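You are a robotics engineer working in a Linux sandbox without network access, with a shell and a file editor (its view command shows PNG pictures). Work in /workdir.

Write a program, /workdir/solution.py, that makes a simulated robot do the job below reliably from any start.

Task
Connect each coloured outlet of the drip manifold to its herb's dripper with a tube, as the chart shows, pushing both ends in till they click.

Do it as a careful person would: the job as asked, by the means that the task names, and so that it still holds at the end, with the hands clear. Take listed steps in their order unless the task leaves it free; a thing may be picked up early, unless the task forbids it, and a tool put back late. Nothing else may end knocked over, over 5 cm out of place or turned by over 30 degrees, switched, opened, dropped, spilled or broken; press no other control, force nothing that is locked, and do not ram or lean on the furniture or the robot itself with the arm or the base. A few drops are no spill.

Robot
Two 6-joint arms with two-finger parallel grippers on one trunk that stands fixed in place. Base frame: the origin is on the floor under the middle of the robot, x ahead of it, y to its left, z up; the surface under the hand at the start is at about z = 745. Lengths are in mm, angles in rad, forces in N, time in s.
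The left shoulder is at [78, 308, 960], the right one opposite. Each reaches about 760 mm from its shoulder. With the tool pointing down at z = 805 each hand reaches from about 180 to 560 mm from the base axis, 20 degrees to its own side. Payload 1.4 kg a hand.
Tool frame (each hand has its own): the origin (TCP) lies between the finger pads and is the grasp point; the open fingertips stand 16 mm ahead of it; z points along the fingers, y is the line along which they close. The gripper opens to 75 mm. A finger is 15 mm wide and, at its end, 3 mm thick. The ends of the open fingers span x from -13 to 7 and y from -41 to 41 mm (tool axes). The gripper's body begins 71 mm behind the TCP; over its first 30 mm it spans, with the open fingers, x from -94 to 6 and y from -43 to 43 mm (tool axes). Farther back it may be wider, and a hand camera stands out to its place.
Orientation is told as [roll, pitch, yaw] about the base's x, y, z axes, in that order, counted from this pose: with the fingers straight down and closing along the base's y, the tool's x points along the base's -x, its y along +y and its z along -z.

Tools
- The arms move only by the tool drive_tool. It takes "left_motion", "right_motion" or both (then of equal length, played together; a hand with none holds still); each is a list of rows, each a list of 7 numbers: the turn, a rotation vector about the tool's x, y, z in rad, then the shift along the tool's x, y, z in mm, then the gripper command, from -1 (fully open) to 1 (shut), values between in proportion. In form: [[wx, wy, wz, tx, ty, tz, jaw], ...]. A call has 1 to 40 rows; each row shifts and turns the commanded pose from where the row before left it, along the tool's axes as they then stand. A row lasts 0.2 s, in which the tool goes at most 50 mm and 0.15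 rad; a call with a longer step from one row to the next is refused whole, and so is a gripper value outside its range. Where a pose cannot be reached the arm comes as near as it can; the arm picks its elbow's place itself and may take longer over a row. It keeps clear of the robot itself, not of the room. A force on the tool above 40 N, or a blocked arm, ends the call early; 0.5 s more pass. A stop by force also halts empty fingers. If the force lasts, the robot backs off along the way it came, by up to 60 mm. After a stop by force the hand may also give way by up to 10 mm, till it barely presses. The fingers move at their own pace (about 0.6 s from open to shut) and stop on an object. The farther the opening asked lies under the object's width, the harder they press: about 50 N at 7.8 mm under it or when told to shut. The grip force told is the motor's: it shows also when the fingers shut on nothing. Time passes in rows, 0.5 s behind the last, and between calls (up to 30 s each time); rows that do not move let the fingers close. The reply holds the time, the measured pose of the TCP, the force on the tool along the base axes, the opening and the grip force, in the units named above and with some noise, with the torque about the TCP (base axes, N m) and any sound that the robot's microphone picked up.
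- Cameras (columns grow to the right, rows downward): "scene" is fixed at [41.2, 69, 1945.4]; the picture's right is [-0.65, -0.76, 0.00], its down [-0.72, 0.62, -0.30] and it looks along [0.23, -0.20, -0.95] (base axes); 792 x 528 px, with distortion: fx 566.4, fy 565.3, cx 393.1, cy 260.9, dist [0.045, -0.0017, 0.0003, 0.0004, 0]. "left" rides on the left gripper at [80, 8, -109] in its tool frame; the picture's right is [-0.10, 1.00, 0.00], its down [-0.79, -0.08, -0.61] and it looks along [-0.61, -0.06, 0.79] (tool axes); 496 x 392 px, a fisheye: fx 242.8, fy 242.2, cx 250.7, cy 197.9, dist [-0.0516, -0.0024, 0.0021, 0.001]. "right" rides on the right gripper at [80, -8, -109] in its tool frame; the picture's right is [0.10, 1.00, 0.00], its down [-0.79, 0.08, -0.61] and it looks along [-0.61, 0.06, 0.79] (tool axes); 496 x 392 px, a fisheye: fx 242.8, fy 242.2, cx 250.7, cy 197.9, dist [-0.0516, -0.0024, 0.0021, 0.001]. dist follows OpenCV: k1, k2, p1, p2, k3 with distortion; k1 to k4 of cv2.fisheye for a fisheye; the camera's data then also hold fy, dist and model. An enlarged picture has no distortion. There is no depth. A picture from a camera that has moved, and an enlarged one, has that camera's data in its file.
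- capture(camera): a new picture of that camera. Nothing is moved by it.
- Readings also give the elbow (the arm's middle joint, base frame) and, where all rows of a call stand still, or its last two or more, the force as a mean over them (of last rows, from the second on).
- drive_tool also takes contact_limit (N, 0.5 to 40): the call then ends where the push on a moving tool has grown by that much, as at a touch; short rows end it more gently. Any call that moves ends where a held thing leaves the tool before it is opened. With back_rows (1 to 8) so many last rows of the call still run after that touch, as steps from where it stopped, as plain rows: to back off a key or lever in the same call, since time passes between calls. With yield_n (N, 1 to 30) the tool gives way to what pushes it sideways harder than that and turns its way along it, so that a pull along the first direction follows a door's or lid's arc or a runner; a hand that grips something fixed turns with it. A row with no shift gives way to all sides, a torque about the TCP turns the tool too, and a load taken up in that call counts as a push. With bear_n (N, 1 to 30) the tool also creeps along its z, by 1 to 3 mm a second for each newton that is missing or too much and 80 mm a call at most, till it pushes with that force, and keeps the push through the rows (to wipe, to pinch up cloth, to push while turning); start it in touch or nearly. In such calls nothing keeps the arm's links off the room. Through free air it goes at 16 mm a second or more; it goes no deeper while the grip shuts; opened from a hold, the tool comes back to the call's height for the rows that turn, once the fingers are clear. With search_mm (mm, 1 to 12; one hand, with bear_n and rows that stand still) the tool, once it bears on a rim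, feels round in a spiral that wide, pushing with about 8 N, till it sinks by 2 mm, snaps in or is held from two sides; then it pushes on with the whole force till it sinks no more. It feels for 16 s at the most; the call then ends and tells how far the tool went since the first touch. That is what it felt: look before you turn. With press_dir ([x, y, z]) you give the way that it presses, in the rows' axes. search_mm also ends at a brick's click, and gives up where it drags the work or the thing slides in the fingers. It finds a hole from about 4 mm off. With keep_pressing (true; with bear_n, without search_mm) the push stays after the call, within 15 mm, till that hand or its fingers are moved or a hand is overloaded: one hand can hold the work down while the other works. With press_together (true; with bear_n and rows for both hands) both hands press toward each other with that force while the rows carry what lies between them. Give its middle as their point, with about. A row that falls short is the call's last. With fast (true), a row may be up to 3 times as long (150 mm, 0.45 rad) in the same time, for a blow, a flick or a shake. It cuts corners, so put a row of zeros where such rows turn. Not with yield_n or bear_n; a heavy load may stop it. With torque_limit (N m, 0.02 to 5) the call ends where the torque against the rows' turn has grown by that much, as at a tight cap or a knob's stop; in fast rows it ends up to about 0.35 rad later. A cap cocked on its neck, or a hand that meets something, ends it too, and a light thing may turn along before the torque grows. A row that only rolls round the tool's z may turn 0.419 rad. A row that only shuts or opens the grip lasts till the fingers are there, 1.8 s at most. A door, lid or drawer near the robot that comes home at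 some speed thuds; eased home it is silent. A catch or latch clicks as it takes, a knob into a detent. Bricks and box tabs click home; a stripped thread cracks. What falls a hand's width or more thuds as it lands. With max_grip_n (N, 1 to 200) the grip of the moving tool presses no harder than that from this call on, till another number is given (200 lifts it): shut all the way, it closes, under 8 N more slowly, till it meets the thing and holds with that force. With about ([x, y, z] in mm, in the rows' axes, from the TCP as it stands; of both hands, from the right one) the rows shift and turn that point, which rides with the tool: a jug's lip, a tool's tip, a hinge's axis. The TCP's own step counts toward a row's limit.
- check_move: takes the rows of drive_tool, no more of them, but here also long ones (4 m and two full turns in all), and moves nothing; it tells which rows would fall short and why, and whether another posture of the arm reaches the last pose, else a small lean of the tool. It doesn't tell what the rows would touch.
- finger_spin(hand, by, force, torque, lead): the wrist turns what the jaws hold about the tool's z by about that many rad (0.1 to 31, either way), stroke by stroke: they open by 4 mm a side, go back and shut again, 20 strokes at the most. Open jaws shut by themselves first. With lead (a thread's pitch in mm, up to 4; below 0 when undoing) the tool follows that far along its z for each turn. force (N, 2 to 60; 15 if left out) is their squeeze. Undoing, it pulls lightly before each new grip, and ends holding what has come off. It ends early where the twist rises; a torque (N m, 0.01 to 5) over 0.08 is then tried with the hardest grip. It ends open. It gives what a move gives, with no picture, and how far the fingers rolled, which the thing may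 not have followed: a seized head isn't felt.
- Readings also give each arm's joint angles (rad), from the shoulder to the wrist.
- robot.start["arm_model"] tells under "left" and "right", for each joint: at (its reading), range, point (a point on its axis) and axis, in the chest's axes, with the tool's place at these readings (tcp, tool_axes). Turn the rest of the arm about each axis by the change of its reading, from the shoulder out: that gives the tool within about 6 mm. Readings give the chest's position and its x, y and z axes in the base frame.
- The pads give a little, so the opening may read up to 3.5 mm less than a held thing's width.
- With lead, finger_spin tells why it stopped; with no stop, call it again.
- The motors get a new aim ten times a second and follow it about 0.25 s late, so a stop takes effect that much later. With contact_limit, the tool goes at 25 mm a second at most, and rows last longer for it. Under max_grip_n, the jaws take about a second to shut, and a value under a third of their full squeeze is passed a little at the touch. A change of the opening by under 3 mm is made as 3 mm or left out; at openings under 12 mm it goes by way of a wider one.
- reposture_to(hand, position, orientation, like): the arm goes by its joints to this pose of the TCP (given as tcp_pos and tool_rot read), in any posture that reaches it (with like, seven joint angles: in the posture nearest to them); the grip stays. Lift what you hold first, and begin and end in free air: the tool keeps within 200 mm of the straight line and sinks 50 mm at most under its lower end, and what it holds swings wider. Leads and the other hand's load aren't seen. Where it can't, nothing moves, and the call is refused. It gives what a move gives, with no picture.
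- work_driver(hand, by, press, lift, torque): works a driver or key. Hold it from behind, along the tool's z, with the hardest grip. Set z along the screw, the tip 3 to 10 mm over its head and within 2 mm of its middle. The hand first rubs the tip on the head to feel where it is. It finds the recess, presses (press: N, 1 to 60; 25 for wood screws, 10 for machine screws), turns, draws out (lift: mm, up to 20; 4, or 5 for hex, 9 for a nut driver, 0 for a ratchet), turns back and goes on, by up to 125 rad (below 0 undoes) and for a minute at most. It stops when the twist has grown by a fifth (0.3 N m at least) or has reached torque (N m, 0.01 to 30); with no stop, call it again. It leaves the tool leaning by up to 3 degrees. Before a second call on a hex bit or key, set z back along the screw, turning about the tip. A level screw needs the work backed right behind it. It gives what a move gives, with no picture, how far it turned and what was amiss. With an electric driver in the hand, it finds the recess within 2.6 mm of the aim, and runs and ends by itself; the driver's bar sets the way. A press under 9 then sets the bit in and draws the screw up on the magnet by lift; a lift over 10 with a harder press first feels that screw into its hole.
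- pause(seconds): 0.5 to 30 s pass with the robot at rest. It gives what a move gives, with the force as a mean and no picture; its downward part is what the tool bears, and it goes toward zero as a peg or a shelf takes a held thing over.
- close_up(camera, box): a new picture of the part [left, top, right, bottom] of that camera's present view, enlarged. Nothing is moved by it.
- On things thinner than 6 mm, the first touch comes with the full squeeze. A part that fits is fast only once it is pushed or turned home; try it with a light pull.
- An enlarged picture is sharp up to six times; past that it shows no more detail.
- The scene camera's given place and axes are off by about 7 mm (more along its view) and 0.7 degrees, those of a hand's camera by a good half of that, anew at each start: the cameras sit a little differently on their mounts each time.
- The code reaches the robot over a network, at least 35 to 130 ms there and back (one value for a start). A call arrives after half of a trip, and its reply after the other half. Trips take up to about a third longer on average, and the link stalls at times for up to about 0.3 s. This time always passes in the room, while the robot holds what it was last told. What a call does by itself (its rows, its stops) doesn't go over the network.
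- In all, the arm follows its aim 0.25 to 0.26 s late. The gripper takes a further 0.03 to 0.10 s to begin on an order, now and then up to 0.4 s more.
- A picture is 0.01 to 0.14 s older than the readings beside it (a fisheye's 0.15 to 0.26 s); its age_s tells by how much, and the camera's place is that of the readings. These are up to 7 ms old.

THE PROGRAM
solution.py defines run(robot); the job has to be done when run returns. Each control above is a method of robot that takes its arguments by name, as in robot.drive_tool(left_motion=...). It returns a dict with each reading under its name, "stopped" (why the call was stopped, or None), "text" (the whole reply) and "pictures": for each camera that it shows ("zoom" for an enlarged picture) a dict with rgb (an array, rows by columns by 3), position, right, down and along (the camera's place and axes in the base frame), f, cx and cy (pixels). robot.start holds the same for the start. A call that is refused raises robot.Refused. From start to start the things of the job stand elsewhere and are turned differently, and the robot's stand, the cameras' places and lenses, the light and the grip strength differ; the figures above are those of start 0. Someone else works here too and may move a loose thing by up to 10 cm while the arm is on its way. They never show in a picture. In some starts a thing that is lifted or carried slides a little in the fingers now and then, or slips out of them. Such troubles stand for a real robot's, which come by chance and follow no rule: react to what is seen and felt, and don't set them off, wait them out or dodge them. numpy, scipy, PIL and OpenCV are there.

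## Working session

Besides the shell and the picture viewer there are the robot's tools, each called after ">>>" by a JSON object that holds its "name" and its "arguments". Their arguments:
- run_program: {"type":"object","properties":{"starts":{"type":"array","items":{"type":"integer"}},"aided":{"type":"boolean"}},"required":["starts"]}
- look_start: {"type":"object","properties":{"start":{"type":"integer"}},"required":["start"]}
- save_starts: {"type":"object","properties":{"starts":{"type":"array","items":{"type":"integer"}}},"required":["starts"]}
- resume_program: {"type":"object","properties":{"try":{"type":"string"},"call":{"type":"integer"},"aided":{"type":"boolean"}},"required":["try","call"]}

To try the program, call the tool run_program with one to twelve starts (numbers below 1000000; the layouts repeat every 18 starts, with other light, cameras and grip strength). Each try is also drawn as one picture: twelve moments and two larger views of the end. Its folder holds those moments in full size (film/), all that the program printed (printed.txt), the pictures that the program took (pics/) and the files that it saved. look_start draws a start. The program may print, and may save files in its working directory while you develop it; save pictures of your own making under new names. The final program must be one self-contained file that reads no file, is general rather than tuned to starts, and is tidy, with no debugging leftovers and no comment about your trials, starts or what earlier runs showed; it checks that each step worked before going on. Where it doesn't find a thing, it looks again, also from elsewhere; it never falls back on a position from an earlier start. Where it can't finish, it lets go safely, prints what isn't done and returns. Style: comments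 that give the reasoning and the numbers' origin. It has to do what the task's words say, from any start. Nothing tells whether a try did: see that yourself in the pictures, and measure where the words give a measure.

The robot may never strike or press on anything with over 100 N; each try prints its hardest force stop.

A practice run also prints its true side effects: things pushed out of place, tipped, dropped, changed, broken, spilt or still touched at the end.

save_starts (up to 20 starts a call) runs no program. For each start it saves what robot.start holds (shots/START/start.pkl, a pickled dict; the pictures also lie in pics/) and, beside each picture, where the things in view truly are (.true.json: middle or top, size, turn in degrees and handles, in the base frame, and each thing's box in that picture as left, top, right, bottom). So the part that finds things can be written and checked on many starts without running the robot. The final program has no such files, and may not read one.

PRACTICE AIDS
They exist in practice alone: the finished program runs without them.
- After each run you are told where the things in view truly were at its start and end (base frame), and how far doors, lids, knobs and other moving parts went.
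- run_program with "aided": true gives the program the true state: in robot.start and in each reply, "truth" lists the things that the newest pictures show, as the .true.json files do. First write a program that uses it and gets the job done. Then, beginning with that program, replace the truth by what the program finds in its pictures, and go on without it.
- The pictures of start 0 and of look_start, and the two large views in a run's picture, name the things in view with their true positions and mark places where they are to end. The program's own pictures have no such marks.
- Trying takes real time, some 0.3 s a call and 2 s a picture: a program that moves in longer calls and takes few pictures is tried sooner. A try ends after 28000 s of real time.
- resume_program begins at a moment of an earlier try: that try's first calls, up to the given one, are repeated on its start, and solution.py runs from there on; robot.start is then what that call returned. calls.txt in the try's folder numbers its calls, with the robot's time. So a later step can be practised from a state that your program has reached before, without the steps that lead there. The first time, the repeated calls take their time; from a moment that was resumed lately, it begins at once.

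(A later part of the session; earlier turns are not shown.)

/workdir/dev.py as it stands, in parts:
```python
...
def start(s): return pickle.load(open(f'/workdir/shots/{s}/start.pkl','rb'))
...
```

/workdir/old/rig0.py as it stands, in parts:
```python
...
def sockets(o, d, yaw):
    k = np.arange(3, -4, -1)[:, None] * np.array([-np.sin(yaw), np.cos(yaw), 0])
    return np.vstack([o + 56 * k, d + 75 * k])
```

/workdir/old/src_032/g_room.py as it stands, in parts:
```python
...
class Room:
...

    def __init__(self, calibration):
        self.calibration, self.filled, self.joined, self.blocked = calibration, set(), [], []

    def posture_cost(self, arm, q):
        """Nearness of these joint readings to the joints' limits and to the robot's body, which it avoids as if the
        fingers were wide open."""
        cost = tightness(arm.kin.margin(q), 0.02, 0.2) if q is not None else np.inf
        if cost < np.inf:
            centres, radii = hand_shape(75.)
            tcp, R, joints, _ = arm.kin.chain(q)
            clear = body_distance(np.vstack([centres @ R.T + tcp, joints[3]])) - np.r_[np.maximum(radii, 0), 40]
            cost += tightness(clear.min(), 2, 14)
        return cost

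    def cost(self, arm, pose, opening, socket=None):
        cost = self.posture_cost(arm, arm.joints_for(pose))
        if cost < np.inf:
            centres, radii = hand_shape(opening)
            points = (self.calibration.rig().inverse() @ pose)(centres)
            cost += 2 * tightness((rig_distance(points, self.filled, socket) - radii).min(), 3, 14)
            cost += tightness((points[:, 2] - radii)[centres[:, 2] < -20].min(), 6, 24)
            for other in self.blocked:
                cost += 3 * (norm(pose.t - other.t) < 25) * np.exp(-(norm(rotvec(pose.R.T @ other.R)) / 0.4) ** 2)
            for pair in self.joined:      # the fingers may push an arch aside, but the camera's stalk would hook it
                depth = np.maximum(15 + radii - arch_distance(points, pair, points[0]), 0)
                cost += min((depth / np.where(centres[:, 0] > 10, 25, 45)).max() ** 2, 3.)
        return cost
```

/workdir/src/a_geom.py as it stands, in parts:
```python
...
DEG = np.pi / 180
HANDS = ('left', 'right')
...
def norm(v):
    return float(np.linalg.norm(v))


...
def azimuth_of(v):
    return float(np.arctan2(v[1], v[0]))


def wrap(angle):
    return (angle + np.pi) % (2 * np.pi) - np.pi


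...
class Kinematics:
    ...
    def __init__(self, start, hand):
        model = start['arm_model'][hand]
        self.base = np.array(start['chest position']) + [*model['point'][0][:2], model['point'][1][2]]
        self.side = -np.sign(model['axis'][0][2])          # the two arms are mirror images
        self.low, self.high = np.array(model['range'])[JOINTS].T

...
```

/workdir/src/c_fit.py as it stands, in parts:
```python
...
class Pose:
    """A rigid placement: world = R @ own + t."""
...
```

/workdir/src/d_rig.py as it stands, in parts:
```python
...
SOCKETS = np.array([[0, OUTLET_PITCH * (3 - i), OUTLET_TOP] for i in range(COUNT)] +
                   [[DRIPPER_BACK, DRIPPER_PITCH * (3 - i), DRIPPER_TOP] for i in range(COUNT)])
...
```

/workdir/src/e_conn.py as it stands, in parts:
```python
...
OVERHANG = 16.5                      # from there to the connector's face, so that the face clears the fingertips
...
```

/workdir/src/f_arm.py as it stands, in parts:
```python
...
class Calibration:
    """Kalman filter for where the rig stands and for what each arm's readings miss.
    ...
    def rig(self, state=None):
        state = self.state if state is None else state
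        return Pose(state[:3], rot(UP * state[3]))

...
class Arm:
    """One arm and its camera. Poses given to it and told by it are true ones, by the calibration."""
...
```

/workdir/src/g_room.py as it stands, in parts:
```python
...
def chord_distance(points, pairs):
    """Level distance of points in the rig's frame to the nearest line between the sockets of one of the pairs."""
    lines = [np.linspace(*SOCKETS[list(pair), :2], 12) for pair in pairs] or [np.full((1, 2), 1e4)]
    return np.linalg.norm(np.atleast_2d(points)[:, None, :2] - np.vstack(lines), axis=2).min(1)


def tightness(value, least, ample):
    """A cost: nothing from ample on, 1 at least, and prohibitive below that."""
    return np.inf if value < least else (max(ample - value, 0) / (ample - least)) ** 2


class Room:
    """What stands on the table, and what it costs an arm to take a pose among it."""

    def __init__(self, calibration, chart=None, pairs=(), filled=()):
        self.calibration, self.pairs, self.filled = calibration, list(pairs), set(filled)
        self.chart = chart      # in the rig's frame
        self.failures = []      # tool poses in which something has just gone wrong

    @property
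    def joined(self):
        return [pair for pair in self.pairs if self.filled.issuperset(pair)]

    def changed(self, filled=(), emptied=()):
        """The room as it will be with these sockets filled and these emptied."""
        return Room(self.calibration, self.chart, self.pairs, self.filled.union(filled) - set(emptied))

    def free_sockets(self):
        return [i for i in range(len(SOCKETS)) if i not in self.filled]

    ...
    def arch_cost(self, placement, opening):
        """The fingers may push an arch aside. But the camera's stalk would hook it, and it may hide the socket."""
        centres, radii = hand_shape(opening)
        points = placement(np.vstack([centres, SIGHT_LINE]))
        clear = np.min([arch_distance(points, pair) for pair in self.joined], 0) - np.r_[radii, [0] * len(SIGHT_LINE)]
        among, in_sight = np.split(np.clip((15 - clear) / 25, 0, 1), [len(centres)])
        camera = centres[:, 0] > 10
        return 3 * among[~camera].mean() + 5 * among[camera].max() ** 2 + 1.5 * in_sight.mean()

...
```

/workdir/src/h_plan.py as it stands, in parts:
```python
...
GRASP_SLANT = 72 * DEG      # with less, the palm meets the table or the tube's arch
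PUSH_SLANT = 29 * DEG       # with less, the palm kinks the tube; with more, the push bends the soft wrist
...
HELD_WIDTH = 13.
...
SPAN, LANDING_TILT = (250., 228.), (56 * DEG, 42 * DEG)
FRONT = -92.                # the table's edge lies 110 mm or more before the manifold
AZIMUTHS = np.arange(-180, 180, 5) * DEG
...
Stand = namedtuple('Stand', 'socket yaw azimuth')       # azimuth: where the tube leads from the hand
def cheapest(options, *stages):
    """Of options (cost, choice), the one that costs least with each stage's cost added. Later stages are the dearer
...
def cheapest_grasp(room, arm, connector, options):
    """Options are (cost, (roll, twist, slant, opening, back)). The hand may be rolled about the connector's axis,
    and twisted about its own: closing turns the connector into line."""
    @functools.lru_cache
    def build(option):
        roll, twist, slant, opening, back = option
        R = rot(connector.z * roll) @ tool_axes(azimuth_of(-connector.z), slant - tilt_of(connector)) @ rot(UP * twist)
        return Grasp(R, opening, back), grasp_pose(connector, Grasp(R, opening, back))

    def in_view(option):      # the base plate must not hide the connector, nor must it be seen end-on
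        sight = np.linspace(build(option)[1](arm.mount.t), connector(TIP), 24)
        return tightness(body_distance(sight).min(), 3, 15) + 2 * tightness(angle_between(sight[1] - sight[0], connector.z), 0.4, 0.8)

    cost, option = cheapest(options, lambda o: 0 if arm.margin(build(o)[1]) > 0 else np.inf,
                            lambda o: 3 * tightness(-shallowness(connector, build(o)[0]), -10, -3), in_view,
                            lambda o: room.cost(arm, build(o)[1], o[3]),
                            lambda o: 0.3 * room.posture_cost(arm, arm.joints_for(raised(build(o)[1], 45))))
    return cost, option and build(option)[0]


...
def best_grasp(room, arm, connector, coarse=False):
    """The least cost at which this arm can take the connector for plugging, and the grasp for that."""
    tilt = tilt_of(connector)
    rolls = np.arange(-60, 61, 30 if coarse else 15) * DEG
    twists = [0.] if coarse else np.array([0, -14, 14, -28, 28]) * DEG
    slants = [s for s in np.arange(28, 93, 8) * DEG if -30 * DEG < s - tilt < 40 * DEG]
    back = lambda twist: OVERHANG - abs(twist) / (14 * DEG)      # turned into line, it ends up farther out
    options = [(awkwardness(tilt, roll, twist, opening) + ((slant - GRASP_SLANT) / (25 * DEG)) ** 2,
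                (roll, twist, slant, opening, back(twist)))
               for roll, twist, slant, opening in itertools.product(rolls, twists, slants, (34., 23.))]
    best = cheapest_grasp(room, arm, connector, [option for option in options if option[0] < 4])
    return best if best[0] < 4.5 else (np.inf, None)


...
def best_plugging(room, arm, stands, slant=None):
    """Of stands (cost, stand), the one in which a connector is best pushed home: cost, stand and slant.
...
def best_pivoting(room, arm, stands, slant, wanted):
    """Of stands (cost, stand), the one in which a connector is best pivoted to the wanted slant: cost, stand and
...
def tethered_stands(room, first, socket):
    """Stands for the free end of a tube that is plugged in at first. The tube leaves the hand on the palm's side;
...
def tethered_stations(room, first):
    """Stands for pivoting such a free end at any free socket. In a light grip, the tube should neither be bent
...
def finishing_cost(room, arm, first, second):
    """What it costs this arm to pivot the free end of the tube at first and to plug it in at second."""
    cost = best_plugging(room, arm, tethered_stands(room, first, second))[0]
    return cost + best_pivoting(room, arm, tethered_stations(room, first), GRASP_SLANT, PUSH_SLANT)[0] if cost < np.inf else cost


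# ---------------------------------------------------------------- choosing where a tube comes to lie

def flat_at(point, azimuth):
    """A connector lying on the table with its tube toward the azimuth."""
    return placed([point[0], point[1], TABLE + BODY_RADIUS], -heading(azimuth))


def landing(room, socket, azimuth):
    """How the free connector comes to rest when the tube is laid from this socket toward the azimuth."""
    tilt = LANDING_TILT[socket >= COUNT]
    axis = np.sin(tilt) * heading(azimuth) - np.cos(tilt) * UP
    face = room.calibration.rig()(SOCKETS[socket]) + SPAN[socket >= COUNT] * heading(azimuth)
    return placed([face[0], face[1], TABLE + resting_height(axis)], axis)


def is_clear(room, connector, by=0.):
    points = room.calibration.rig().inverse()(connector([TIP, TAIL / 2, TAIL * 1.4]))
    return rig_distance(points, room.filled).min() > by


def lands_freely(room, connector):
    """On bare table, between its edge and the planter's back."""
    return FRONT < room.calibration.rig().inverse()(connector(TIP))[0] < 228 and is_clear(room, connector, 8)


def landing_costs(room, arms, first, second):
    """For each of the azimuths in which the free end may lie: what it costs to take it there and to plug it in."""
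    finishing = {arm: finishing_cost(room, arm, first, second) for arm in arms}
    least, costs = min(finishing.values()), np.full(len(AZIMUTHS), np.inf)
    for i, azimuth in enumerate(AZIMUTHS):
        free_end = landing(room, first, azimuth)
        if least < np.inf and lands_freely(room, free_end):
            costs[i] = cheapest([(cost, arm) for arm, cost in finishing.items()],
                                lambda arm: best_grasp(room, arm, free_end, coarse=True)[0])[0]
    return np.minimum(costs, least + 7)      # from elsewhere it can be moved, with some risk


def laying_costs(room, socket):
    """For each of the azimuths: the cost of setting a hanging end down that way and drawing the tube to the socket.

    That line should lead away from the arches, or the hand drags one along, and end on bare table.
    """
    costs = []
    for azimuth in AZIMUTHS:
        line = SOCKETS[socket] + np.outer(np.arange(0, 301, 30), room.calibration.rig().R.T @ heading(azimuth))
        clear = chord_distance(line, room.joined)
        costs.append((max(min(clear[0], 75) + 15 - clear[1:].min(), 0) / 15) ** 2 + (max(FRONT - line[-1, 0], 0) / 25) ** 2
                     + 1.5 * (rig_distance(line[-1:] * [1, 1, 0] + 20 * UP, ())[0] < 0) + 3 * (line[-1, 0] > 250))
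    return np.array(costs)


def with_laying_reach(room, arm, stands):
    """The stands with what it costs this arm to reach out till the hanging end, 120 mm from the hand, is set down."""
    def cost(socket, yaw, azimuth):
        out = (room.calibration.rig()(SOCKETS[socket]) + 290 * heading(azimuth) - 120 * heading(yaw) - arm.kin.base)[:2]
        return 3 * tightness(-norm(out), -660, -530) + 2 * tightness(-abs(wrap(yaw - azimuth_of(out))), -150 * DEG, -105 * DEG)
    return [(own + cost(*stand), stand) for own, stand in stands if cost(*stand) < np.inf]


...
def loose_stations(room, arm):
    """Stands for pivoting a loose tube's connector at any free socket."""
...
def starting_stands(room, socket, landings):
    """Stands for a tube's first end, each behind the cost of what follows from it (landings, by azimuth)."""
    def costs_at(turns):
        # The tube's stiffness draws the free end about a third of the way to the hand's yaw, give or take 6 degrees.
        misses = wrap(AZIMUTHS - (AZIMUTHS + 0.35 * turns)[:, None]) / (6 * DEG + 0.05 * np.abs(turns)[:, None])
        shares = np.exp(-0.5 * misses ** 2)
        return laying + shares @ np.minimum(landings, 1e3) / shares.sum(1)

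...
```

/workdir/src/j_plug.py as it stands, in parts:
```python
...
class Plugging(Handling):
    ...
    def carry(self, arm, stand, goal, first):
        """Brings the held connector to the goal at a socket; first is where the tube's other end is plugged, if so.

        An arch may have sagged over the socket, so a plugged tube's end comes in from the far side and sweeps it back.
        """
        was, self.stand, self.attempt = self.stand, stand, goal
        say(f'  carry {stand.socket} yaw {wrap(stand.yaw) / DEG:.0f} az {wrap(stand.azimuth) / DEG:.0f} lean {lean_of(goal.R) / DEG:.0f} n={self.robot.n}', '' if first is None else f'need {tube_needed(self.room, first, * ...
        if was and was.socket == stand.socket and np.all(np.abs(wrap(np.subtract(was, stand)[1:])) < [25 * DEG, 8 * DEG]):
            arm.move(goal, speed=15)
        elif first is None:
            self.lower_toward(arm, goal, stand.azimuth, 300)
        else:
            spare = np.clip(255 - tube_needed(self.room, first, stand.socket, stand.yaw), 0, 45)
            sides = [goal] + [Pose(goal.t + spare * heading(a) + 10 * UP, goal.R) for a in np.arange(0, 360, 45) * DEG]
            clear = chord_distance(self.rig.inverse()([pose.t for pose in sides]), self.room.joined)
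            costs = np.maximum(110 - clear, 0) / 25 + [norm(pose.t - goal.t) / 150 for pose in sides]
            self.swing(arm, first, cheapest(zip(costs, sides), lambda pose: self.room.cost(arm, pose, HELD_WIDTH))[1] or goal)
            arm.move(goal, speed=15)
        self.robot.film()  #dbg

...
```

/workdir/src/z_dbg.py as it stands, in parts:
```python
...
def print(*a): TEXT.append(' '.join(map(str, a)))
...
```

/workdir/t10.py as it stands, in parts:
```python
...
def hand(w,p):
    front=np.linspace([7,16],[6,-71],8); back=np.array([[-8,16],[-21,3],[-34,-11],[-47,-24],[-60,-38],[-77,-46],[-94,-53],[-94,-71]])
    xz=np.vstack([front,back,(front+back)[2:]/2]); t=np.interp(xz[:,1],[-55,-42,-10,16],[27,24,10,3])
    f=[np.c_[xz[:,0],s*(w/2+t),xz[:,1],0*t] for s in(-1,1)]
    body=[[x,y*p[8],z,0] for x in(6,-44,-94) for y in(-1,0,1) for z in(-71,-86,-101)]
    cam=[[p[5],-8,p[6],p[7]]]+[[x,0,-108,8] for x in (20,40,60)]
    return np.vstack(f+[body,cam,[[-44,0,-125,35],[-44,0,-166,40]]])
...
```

View /workdir/v/a.png

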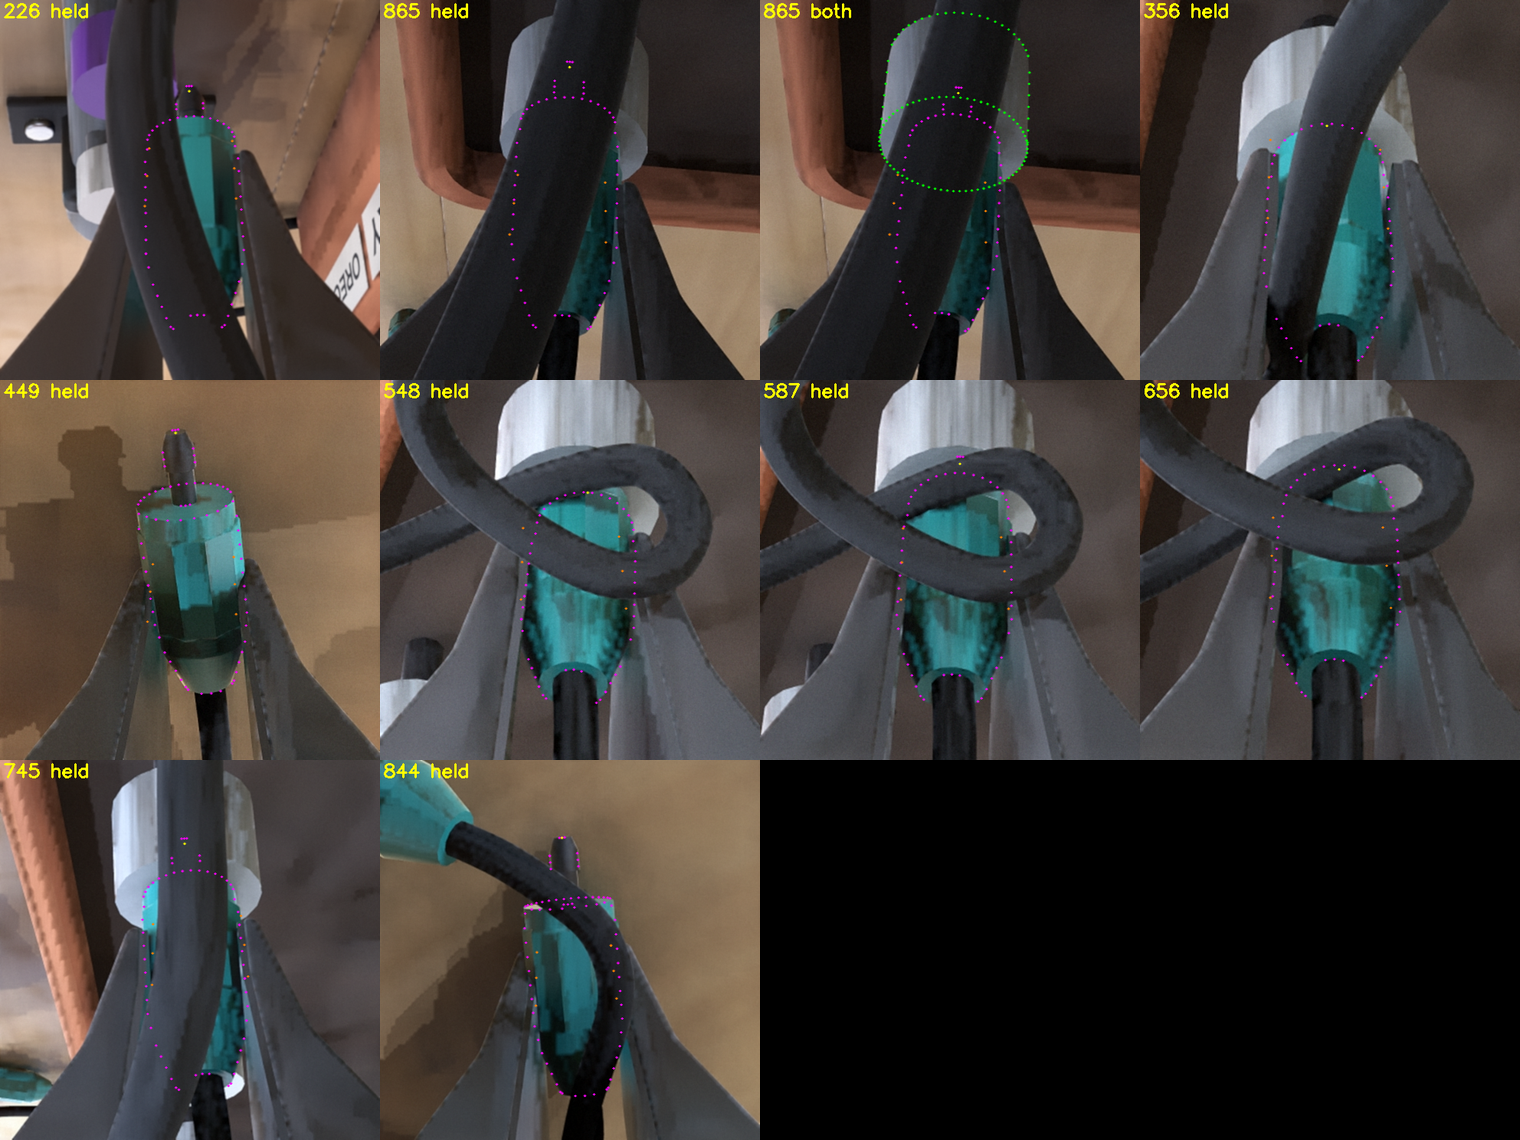

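```bash
cd /workdir; cp -r src old/src_041; python - <<'E'
import re
def sub(path, a, b, n=1):
    s=open(path).read()
    assert s.count(a)>=1, (path, a)
    if n==1: assert s.count(a)==1, (path, a, s.count(a))
    open(path,'w').write(s.replace(a,b))
G='src/g_room.py'
sub(G,'''    def __init__(self, calibration, chart=None, pairs=(), filled=()):
        self.calibration, self.pairs, self.filled = calibration, list(pairs), set(filled)
        self.chart = chart      # in the rig's frame
        self.failures = []      # tool poses in which something has just gone wrong

    @property
    def joined(self):
        return [pair for pair in self.pairs if self.filled.issuperset(pair)]

    def changed(self, filled=(), emptied=()):
        """The room as it will be with these sockets filled and these emptied."""
        return Room(self.calibration, self.chart, self.pairs, self.filled.union(filled) - set(emptied))
''','''    def __init__(self, calibration):
        self.calibration = calibration
        self.chart = None       # its pose in the rig's frame
        self.tubes = {}         # for each pair of the chart, the sockets in which its tube is plugged so far
        self.failures = []      # tool poses in which something has just gone wrong

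    @property
    def filled(self):
        return set().union(*self.tubes.values())

    @property
    def arches(self):
        return [ends for ends in self.tubes.values() if len(ends) == 2]

    def is_joined(self, pair):
        return self.tubes[pair] == set(pair)

    def with_tube(self, pair, *ends):
        """The room as it will be with the pair's tube plugged in at these sockets."""
        room = copy.copy(self)
        room.tubes = {**self.tubes, pair: set(ends)}
        return room

    def empty(self, socket):
        for ends in self.tubes.values():
            ends.discard(socket)
''')
sub(G,'self.joined','self.arches',0)
sub(G,'''        return [i for i in range(len(SOCKETS)) if i not in self.filled]''','''        return sorted(set(range(len(SOCKETS))) - self.filled)''')
for f in ('h_plan','i_steps','j_plug'): sub(f'src/{f}.py','room.joined','room.arches',0)
E
head -18 src/a_geom.py; cat dev.py | head -30; grep -n "joined\|\.changed\|\.pairs\|filled" src/*.py | cut -c1-170
```

```text
import contextlib
import functools
import itertools
import re
from collections import namedtuple

import cv2
import numpy as np
from scipy.optimize import linear_sum_assignment
from scipy.spatial.transform import Rotation

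EX, EY, UP = np.eye(3)
DEG = np.pi / 180
HANDS = ('left', 'right')


# ---------------------------------------------------------------- geometry

import sys,glob,json,pickle,time,os
for _f in sorted(glob.glob('/workdir/src/[a-y]_*.py')): exec(compile(open(_f).read(),_f,'exec'))
np.set_printoptions(precision=2, suppress=True, linewidth=170)
from mont import mont
def start(s): return pickle.load(open(f'/workdir/shots/{s}/start.pkl','rb'))
def rundir(r):
    if r=='last': return sorted(glob.glob('/workdir/runs/*'))[-1]
    r=str(r); a,_,b=r.partition(':'); return sorted(glob.glob(f'/workdir/runs/{int(a):03d}_start{b or chr(42)}'))[0]
def loadpic(f):
    c=json.load(open(f[:-4]+'.json'))
    for k in ('position','right','down','along','dist'):
        if k in c: c[k]=np.array(c[k],float)
    c['rgb']=np.array(Image.open(f).convert('RGB')); return c
def pic(r,n,cam=''): return loadpic(glob.glob(f'{rundir(r)}/pics/{n:03d}_{cam}*.png')[0])
def truth(s):
    C={}
    for f in glob.glob(f'/workdir/shots/{s}/pics/*.true.json'):
        for t in json.load(open(f))['things']:
            if t['name']=='tube connector': C[tuple(t['centre'])]=t['yaw']
    return C
def log(r): return pickle.load(open(rundir(r)+'/log.pkl','rb'))
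def rpy2R(r): return Rotation.from_euler('xyz', r).as_matrix() @ np.diag([-1.,1,-1])
def draw(v, things, s=2):
    im = cv2.resize(v.rgb, None, fx=s, fy=s, interpolation=cv2.INTER_CUBIC)
    for X, col in things:
        for u in v.project(X).reshape(-1,2):
            if np.all(np.abs(u)<3000): cv2.circle(im, (int(round((u[0] + .5) * s * 4 - 2)), int(round((u[1] + .5) * s * 4 - 2))), 4, col, -1, cv2.LINE_AA, 2)
    return im
def mkview(d):
    v=View.__new__(View); v.__dict__=dict(d); v.rgb=cv2.imdecode(d['rgb'],1); v.soft=cv2.GaussianBlur(v.rgb.astype(np.float32),(0,0),0.7); return v
src/g_room.py:44:def rig_distance(points, filled, spared=None):
src/g_room.py:54:    plugs = outside(apart - BODY_RADIUS, z - SOCKETS[:, 2:] - BODY_LENGTH)[sorted(filled)]
src/g_room.py:99:    def filled(self):
src/g_room.py:106:    def is_joined(self, pair):
src/g_room.py:120:        return sorted(set(range(len(SOCKETS))) - self.filled)
src/g_room.py:149:            clear = rig_distance(points, self.filled, socket) + (1 if socket is None else 5) * (centres[:, 2] > 0)
src/h_plan.py:211:    return rig_distance(points, room.filled).min() > by
src/h_plan.py:321:            + tightness(rig_distance(tube, room.filled).min(), -30, 20) + max(0., np.abs(tube[:, 1]).max() - 480) / 50
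src/i_steps.py:75:        plugs, fits = [placed(self.rig(SOCKETS[i]), -UP) for i in self.room.filled], []
src/i_steps.py:94:        is_plug = any(norm(found.t - self.rig(SOCKETS[i])) < 12 and tilt_of(found) < 25 * DEG for i in self.room.filled)
src/j_plug.py:196:            self.room.filled.add(self.stand.socket)
src/j_plug.py:230:                if not tries_left or not self.attempt or self.stand.socket in self.room.filled or arm.width < 9:
src/j_plug.py:257:                self.room.filled.discard(stand.socket)
src/j_plug.py:259:        if stand.socket in self.room.filled:
src/k_job.py:95:            pairs = self.reading.pairs()
src/k_job.py:135:        costs = landing_costs(room.changed([first]), self.arms, first, second)
src/k_job.py:157:            room = room.changed(pair)
src/k_job.py:163:        carrying = np.array([(1 + 0.4 * (len(self.room.joined) + i)) * ((sides - SOCKETS[list(pair), 1].mean()) / 400) ** 2
src/k_job.py:230:        return next(sum(pair) - socket for pair in self.room.pairs if socket in pair)
src/k_job.py:291:        room = self.room.changed(emptied=[first])
src/k_job.py:311:        arm, plugged = self.working, self.room.filled & set(pair)
src/k_job.py:329:        return any(norm(arm.pose(PINCH) - self.rig(SOCKETS[i]) - OVERHANG * UP) < 15 for i in self.room.filled)
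src/k_job.py:335:        misses = dict.fromkeys(self.room.filled, 0)
src/k_job.py:354:            self.room.filled.discard(i)
src/k_job.py:361:        pairs = sorted(self.room.pairs, key=outward)
src/k_job.py:364:            waiting = [pair for pair in pairs if pair not in self.room.joined and setbacks[pair] < MOST_SETBACKS]
src/k_job.py:367:            pair = max(waiting, key=lambda pair: len(self.room.filled & set(pair)), default=())
src/k_job.py:368:            plugged, count = self.room.filled & set(pair), len(self.room.filled)
src/k_job.py:381:                setbacks[pair] += len(self.room.filled) <= count
src/k_job.py:397:        job.room.pairs = job.read_chart()
src/k_job.py:399:        for outlet, dripper in job.room.pairs:
src/k_job.py:400:            if (outlet, dripper) not in job.room.joined:
```

```bash
cd /workdir; cat > sub.py <<'E'
def sub(path, a, b, n=1):
    s=open(path).read()
    assert s.count(a)>=1, (path, a)
    if n==1: assert s.count(a)==1, (path, a, s.count(a))
    open(path,'w').write(s.replace(a,b))
def between(path, a, b, new):
    s=open(path).read(); assert s.count(a)==1,(a,s.count(a)); i=s.index(a); j=s.index(b,i) if b else len(s)
    open(path,'w').write(s[:i]+new+s[j:])
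A,G,H,I,J,K,F,Z=['src/'+x+'.py' for x in ('a_geom','g_room','h_plan','i_steps','j_plug','k_job','f_arm','z_dbg')]
E
python - <<'E'
from sub import *
sub(A,'import contextlib\n','import contextlib\nimport copy\n')
sub(H,'''                            lambda o: room.cost(arm, build(o)[1], o[3]),
''','''                            lambda o: room.cost(arm, build(o)[1], o[3]),
                            lambda o: 0.1 * room.cost(arm, build(o)[1], HELD_WIDTH),      # nothing else between the fingers
''')
sub(H,'''    back = lambda twist: OVERHANG - abs(twist) / (14 * DEG)      # turned into line, it ends up farther out
''','''    # It ends up farther out when it is turned into line, and when it lies so flat that only the pads' ends hold it.
    back = lambda twist: OVERHANG - abs(twist) / (14 * DEG) - np.interp(tilt / DEG, [60, 85], [0, 2])
''')
sub(H,'''    return cost + best_pivoting(room, arm, tethered_stations(room, first), GRASP_SLANT, PUSH_SLANT)[0] if cost < np.inf else cost

''','''    return cost + best_pivoting(room, arm, tethered_stations(room, first), GRASP_SLANT, PUSH_SLANT)[0] if cost < np.inf else cost


def pulling_stands(room, socket, azimuth):
    """Stands for pulling out a plug whose tube leads toward the azimuth. An arch that passes near the socket may get
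    between the open fingers."""
    risk = 4 * tightness(chord_distance(SOCKETS[socket], room.arches)[0], 0, 110)
    return [(risk + (turn / (35 * DEG)) ** 2, Stand(socket, azimuth + turn, azimuth)) for turn in np.arange(-70, 71, 10) * DEG]


def partner(pair, socket):
    return sum(pair) - socket


def best_shift(room, arms, pair, kept, borrowed):
    """How to move a tube's end from a borrowed socket to its own: cost, arm, the stand to pull in, and the slant.

    A plug stands upright, so it can be taken at just the slant that its own socket asks for.
    """
    def shift(arm):
        cost, _, slant = best_plugging(room, arm, tethered_stands(room, kept, partner(pair, kept)))
        pull, stand, _ = best_plugging(room, arm, pulls, slant) if cost < np.inf else (np.inf, None, None)
        return cost + pull, arm, stand, slant

    room = room.with_tube(pair, kept)
    pulls = pulling_stands(room, borrowed, azimuth_of(room.calibration.rig().R @ (SOCKETS[kept] - SOCKETS[borrowed])))
    return min(map(shift, arms), key=lambda option: option[0])


def onward_costs(room, arms, pair, first):
    """For each arm that may hold the free end of the tube at first: the cost of all that is left to do, and the
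    socket which that end goes to."""
    def detour(second):      # a short arch may topple, and one that lies across others is in the hand's way
        line = np.linspace(SOCKETS[first], SOCKETS[second], 10)
        cost = DETOUR + 3 * tightness(norm(line[-1] - line[0]), 60, 125) + 1.5 * (chord_distance(line, room.arches).min() < 12)
        return cost + best_shift(room, arms, pair, second, first)[0] if norm(line[-1] - line[0]) < 260 else np.inf

    room = room.with_tube(pair, first)
    seconds = [(0., partner(pair, first))] if first in pair else [(detour(second), second) for second in pair]
    return {arm: cheapest(seconds, lambda second: finishing_cost(room, arm, first, second)) for arm in arms}

''')
sub(H,'''FRONT = -92. ''','''DETOUR = 1.5                # the cost of plugging an end into a borrowed socket first
FRONT = -92. ''')
between(H,'def landing_costs(','def laying_costs','''def landing_costs(room, arms, pair, first):
    """For each of the azimuths in which the free end may lie: the cost of taking it there and of all that follows."""
    onward = [(cost, arm) for arm, (cost, _) in onward_costs(room, arms, pair, first).items()]
    room, least = room.with_tube(pair, first), min(cost for cost, _ in onward)
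    costs = np.full(len(AZIMUTHS), least + 9)      # from a bad place it can be had only by way of more handling
    for i, azimuth in enumerate(AZIMUTHS):
        free_end = landing(room, first, azimuth)
        if least < np.inf and lands_freely(room, free_end):
            costs[i] = min(costs[i], cheapest(onward, lambda arm: best_grasp(room, arm, free_end, coarse=True)[0])[0])
    return costs


''')
sub(H,'give or take 6 degrees','give or take 8 degrees')
sub(H,'/ (6 * DEG + 0.05','/ (8 * DEG + 0.05')
E
cat > t13.py <<'E'
exec(open('/workdir/dev.py').read())
from multiprocessing import Pool
class R: pass
RIG=[(284,-194),(284,-154),(338,-2),(328,-200),(328,-196),(268,-190),(379,48),(280,-248),(328,2),(282,-128),(326,0),(230,-104),(330,4),(329,98),(230,-172),(334,-10),(282,-142),(274,-154)]
M=[1,0,4,2,3,6,5]
ORDER=list(map(int,sys.argv[1]))
def one(s):
    r=R(); r.start=start(s); arms=[Arm(r,h) for h in HANDS]; cal=Calibration(Pose([*RIG[s],745])); room=Room(cal); room.tubes={(o,7+d):set() for o,d in enumerate(M)}; t=time.time()
    for a in arms: a.calibration=cal
    out=f'{s} {RIG[s]}'; tot=[]
    d=lambda a:f'{wrap(a)/DEG:.0f}'
    for o in ORDER:
        pair=(o,7+M[o]); firsts=list(pair)+[k for k in room.free_sockets() if k in (7,8,12,13) and k not in pair]
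        ST={f:starting_stands(room,f,landing_costs(room,arms,pair,f)) for f in firsts}
        PV={a:best_pivoting(room,a,loose_stations(room,a),76*DEG,PUSH_SLANT) for a in arms}
        P={(a,f):best_plugging(room,a,with_laying_reach(room,a,ST[f])) for a in arms for f in firsts}
        a,f=min(P,key=lambda k:P[k][0]+PV[k[0]][0]); (c,st,sl),(cp,sp,lean)=P[a,f],PV[a]; tot.append(c+cp)
        if st is None or sp is None: out+=f'\n   {o}: none'
        else:
            r2=room.with_tube(pair,f); L=st.azimuth+0.35*wrap(st.yaw-st.azimuth); e=landing(room,f,L); on=onward_costs(room,arms,pair,f)
            a2=min(arms,key=lambda a:min(best_grasp(r2,a,e)[0],7)+on[a][0]); sec=on[a2][1]; c2,s2,sl2=best_plugging(r2,a2,tethered_stands(r2,f,sec)); c3,s3,_=best_pivoting(r2,a2,tethered_stations(r2,f),GRASP_SLANT,PUSH_SLANT)
            out+=f'\n   {o}: {c+cp:.1f} {a.hand[0]} piv {sp.socket} [{cp:.1f}] plug {f} y{d(st.yaw)} a{d(st.azimuth)} s{d(sl)} [{best_plugging(room,a,[(0,st)])[0]:.1f}] -> {a2.hand[0]} g{best_grasp(r2,a2,e)[0]:.1f}'
            if s2 and s3: out+=f' piv {s3.socket} [{c3:.1f}] plug {sec} y{d(s2.yaw)} s{d(sl2)} [{c2:.1f}]'
            if f not in pair:
                c4,a4,s4,sl4=best_shift(room,arms,pair,sec,f); out+=f' SHIFT {a4.hand[0]} y{d(s4.yaw)} s{d(sl4)} [{c4:.1f}]'
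            out+='  | '+' '.join(f'{a.hand[0]}:'+','.join(f'{f}={min(P[a,f][0]+PV[a][0],99):.0f}' for f in firsts if P[a,f][0]<16) for a in arms)
        room=room.with_tube(pair,*pair)
    return out+f'  t={time.time()-t:.0f}' if os.environ.get('V') else f'{s} '+' '.join(f'{x:4.1f}' for x in tot)+f' = {sum(tot):.1f}'
with Pool(2) as P:
    for o in P.map(one,list(map(int,sys.argv[2:])),1): print(o)
E
OMP_NUM_THREADS=1 V=1 python t13.py 3420615 11 14 0 6
```

```text
11 (230, -104)
   3: 4.5 r piv 9 [0.0] plug 12 y-90 a-100 s21 [0.2] -> r g0.4 piv 4 [0.8] plug 9 y-50 s29 [0.1] SHIFT r y90 s13 [1.3]  | l:3=12,9=10,7=7,8=7 r:3=11,9=10,7=9,8=7,12=4,13=6
   4: 6.3 r piv 13 [0.0] plug 12 y-90 a-100 s21 [0.3] -> r g0.4 piv 4 [0.8] plug 10 y-10 s29 [1.7] SHIFT r y90 s13 [1.3]  | l:4=14,10=12,7=12,8=11 r:4=12,10=13,7=13,8=8,12=6,13=7
   2: 8.1 r piv 13 [0.0] plug 13 y-100 a-110 s29 [0.1] -> r g0.5 piv 5 [2.5] plug 11 y-10 s29 [1.4] SHIFT r y90 s13 [2.0]  | l:11=10,8=15 r:2=13,11=9,8=12,12=10,13=8
   0: 2.2 r piv 13 [0.1] plug 8 y100 a95 s29 [0.2] -> l g0.0 piv 0 [0.6] plug 0 y-1 s13 [0.7]  | l:0=4,8=5,7=5 r:0=4,8=2,7=6
   6: 6.1 r piv 13 [0.1] plug 12 y-100 a-100 s13 [1.4] -> r g0.3 piv 13 [1.5] plug 6 y-29 s4 [2.6]  | l: r:6=13,12=6,13=10
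   1: 7.6 r piv 13 [0.3] plug 7 y100 a100 s29 [0.4] -> l g0.0 piv 1 [2.5] plug 1 y-14 s13 [2.4]  | l:7=10 r:7=8
   5: 16.8 r piv 13 [0.3] plug 13 y-100 a-110 s21 [0.3] -> r g0.5 piv 5 [12.5] plug 5 y-16 s4 [3.0]  | l: r:  t=28
14 (230, -172)
   3: 4.0 r piv 8 [0.0] plug 12 y-100 a-110 s21 [0.2] -> r g0.5 piv 10 [0.1] plug 9 y-50 s29 [0.1] SHIFT r y90 s13 [1.4]  | l:9=11,7=6,8=8 r:3=11,9=10,7=6,8=7,12=4,13=7
   4: 7.5 r piv 13 [0.0] plug 13 y-120 a-125 s21 [0.3] -> r g0.4 piv 12 [1.5] plug 10 y-80 s13 [1.4] SHIFT r y90 s4 [2.3]  | l:7=14 r:4=14,10=13,7=13,8=15,12=8,13=7
   2: 7.9 r piv 13 [0.0] plug 11 y-100 a-115 s13 [1.7] -> r g0.9 piv 13 [0.1] plug 2 y-1 s13 [2.3]  | l: r:2=14,11=8,8=14,12=10,13=9
   0: 2.4 r piv 13 [0.0] plug 8 y100 a95 s29 [0.2] -> l g0.0 piv 0 [0.6] plug 0 y-11 s13 [1.6]  | l:0=6,8=7,7=6 r:0=3,8=2,7=5
   6: 5.1 r piv 13 [0.0] plug 12 y-110 a-110 s13 [0.7] -> r g0.5 piv 13 [1.6] plug 6 y21 s4 [2.2]  | l: r:6=13,12=5,13=9
   1: 8.3 r piv 13 [0.2] plug 7 y90 a90 s29 [0.3] -> r g2.1 piv 1 [2.7] plug 1 y-4 s13 [1.8]  | l:7=14 r:7=8
   5: 22.8 r piv 13 [0.2] plug 5 y-30 a0 s4 [3.2] -> r ginf piv 13 [1.9] plug 13 y74 s29 [0.6]  | l: r:  t=24
0 (284, -194)
   3: 2.3 r piv 0 [0.0] plug 12 y-100 a-115 s29 [0.0] -> r g0.3 piv 3 [0.0] plug 9 y-60 s29 [0.0] SHIFT r y90 s29 [0.2]  | l:9=12,7=6,8=7 r:3=8,9=8,7=5,8=4,12=2,13=4
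   4: 3.5 r piv 0 [0.0] plug 12 y-100 a-115 s29 [0.0] -> r g0.3 piv 4 [0.1] plug 10 y-80 s29 [1.0] SHIFT r y90 s29 [0.4]  | l:7=10,8=13 r:4=6,10=10,7=7,8=7,12=3,13=4
   2: 4.4 r piv 0 [0.0] plug 13 y-120 a-125 s21 [0.2] -> r g0.3 piv 5 [0.2] plug 11 y-100 s13 [1.1] SHIFT r y80 s29 [1.2]  | l:2=13,7=10,8=12 r:2=11,11=5,7=9,8=7,12=6,13=4
   0: 1.1 r piv 6 [0.0] plug 8 y110 a110 s21 [0.2] -> l g0.0 piv 1 [0.3] plug 0 y-81 s21 [0.6]  | l:0=2,8=4,7=5 r:0=1,8=1,7=4
   6: 1.2 r piv 6 [0.0] plug 12 y-110 a-120 s21 [0.3] -> r g0.1 piv 6 [0.3] plug 6 y71 s29 [0.2]  | l: r:6=6,12=1,13=5
   1: 5.1 r piv 13 [0.2] plug 7 y110 a110 s21 [0.3] -> l g0.0 piv 1 [2.1] plug 1 y46 s13 [2.3]  | l:7=11 r:1=15,7=5
   5: 3.6 r piv 13 [0.2] plug 13 y-120 a-125 s21 [0.4] -> r g0.3 piv 5 [1.7] plug 5 y-76 s35 [1.0]  | l: r:13=4  t=24
6 (379, 48)
   3: 1.8 l piv 0 [0.0] plug 7 y90 a100 s29 [0.0] -> l g0.1 piv 0 [0.0] plug 9 y60 s29 [0.0] SHIFT l y-90 s29 [0.0]  | l:3=5,9=4,7=2,8=2,12=11 r:3=4,9=12,12=6
   4: 4.1 l piv 0 [0.0] plug 7 y90 a100 s29 [0.0] -> l g0.1 piv 0 [0.0] plug 10 y50 s29 [0.7] SHIFT l y-90 s29 [0.0]  | l:4=6,10=6,7=4,8=6 r:4=6,10=13,12=6,13=7
   2: 5.2 r piv 6 [0.0] plug 13 y-90 a-100 s13 [0.7] -> r g0.0 piv 6 [0.0] plug 11 y-10 s29 [1.5] SHIFT r y90 s35 [1.4]  | l:2=9,11=6,7=8,8=9 r:2=10,11=9,12=7,13=5
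   0: 2.0 l piv 0 [0.0] plug 8 y90 a100 s4 [1.7] -> l g0.0 piv 0 [0.0] plug 0 y-51 s29 [0.1]  | l:0=2,8=2,7=4 r:
   6: 1.4 r piv 6 [0.0] plug 6 y-70 a-85 s21 [0.2] -> r g0.1 piv 13 [0.3] plug 12 y111 s29 [0.6]  | l: r:6=1,12=2,13=4
   1: 3.3 l piv 7 [0.9] plug 7 y90 a100 s29 [0.3] -> l g0.1 piv 1 [1.4] plug 1 y46 s29 [0.4]  | l:1=16,7=3 r:
   5: 5.5 r piv 13 [2.7] plug 13 y-90 a-100 s13 [0.9] -> r g0.0 piv 5 [1.5] plug 5 y-46 s29 [0.4]  | l:5=99 r:5=17,13=6  t=20
```

```bash
cd /workdir; OMP_NUM_THREADS=1 V=1 python t13.py 3425601 11 14 0 6 | grep -v "^   [342]"; OMP_NUM_THREADS=1 V=1 python t13.py 3425610 11 14 | grep -v "^   [342]"
```

```text
11 (230, -104)
   5: 5.6 r piv 13 [0.1] plug 13 y-100 a-110 s29 [0.1] -> r g0.5 piv 5 [2.5] plug 5 y-16 s4 [2.2]  | l: r:5=12,13=6,12=10
   6: 17.2 r piv 8 [0.4] plug 6 y-30 a-95 s4 [3.6] -> r g2.5 piv 12 [3.2] plug 12 y111 s21 [1.5]  | l: r:
   0: 2.4 r piv 8 [0.4] plug 8 y100 a95 s29 [0.2] -> l g0.0 piv 0 [0.6] plug 0 y-1 s13 [0.7]  | l:0=4,8=5,7=5 r:0=4,8=2,7=6
   1: 8.8 r piv 7 [1.5] plug 7 y100 a100 s29 [0.4] -> l g0.0 piv 1 [2.5] plug 1 y-14 s13 [2.4]  | l:7=10 r:7=9  t=29
14 (230, -172)
   5: 5.8 r piv 13 [0.0] plug 13 y-120 a-125 s21 [0.3] -> r g0.4 piv 12 [2.6] plug 5 y-26 s4 [2.4]  | l: r:5=12,13=6,12=9
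   6: 17.5 r piv 7 [0.3] plug 6 y-60 a-105 s-6 [5.6] -> r g2.7 piv 12 [3.2] plug 12 y-109 s21 [1.7]  | l: r:
   0: 2.7 r piv 7 [0.3] plug 8 y100 a95 s29 [0.2] -> l g0.0 piv 0 [0.6] plug 0 y-11 s13 [1.6]  | l:0=6,8=7,7=6 r:0=4,8=3,7=5
   1: 8.6 r piv 7 [0.5] plug 7 y90 a90 s29 [0.3] -> r g2.1 piv 1 [2.7] plug 1 y-4 s13 [1.8]  | l:7=14 r:7=9  t=26
0 (284, -194)
   5: 1.4 r piv 6 [0.0] plug 13 y-120 a-125 s21 [0.2] -> r g0.3 piv 5 [0.2] plug 5 y-76 s35 [0.7]  | l: r:5=5,13=1,12=6
   6: 8.7 r piv 0 [0.0] plug 6 y-90 a-100 s13 [1.6] -> r g1.7 piv 12 [2.7] plug 12 y-109 s21 [1.2]  | l: r:6=9,12=12
   0: 1.1 r piv 0 [0.0] plug 8 y110 a110 s21 [0.2] -> l g0.0 piv 1 [0.3] plug 0 y-81 s21 [0.6]  | l:0=2,8=4,7=5 r:0=1,8=1,7=4
   1: 5.4 r piv 7 [0.5] plug 7 y110 a110 s21 [0.3] -> l g0.0 piv 1 [2.1] plug 1 y46 s13 [2.3]  | l:7=11 r:1=16,7=5  t=22
6 (379, 48)
   5: 0.8 r piv 6 [0.0] plug 13 y-90 a-100 s13 [0.7] -> r g0.0 piv 6 [0.0] plug 5 y-36 s29 [0.0]  | l:5=2 r:5=1,13=1,12=6
   6: 6.6 r piv 6 [1.1] plug 6 y-70 a-85 s21 [1.1] -> r g0.1 piv 12 [2.8] plug 12 y111 s29 [1.3]  | l: r:6=7,12=14
   0: 2.0 l piv 0 [0.0] plug 8 y90 a100 s4 [1.7] -> l g0.0 piv 0 [0.0] plug 0 y-51 s29 [0.1]  | l:0=2,8=2,7=4 r:
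   1: 3.3 l piv 7 [0.9] plug 7 y90 a100 s29 [0.3] -> l g0.1 piv 1 [1.4] plug 1 y46 s29 [0.4]  | l:1=16,7=3 r:  t=17
11 (230, -104)
   5: 5.6 r piv 13 [0.1] plug 13 y-100 a-110 s29 [0.1] -> r g0.5 piv 5 [2.5] plug 5 y-16 s4 [2.2]  | l: r:5=12,13=6,12=10
   6: 17.2 r piv 8 [0.4] plug 6 y-30 a-95 s4 [3.6] -> r g2.5 piv 12 [3.2] plug 12 y111 s21 [1.5]  | l: r:
   1: 3.7 l piv 7 [0.1] plug 7 y60 a90 s29 [0.5] -> l g0.1 piv 0 [0.5] plug 1 y-4 s13 [1.9]  | l:1=7,7=4,8=8 r:1=5,7=5,8=6
   0: 11.9 l piv 0 [3.7] plug 0 y30 a75 s4 [3.3] -> l g0.2 piv 8 [2.3] plug 8 y-141 s21 [1.1]  | l:0=12,8=18 r:0=15,8=20  t=27
14 (230, -172)
   5: 5.8 r piv 13 [0.0] plug 13 y-120 a-125 s21 [0.3] -> r g0.4 piv 12 [2.6] plug 5 y-26 s4 [2.4]  | l: r:5=12,13=6,12=9
   6: 17.5 r piv 7 [0.3] plug 6 y-60 a-105 s-6 [5.6] -> r g2.7 piv 12 [3.2] plug 12 y-109 s21 [1.7]  | l: r:
   1: 4.7 r piv 7 [0.3] plug 1 y40 a90 s4 [2.5] -> l g0.2 piv 7 [0.0] plug 7 y-104 s29 [0.0]  | l:7=7,8=10 r:1=5,7=6,8=6
   0: 12.2 r piv 0 [4.8] plug 0 y40 a75 s4 [3.5] -> l g0.0 piv 8 [2.1] plug 8 y-151 s21 [1.1]  | l:0=13 r:0=12,8=17  t=25
```

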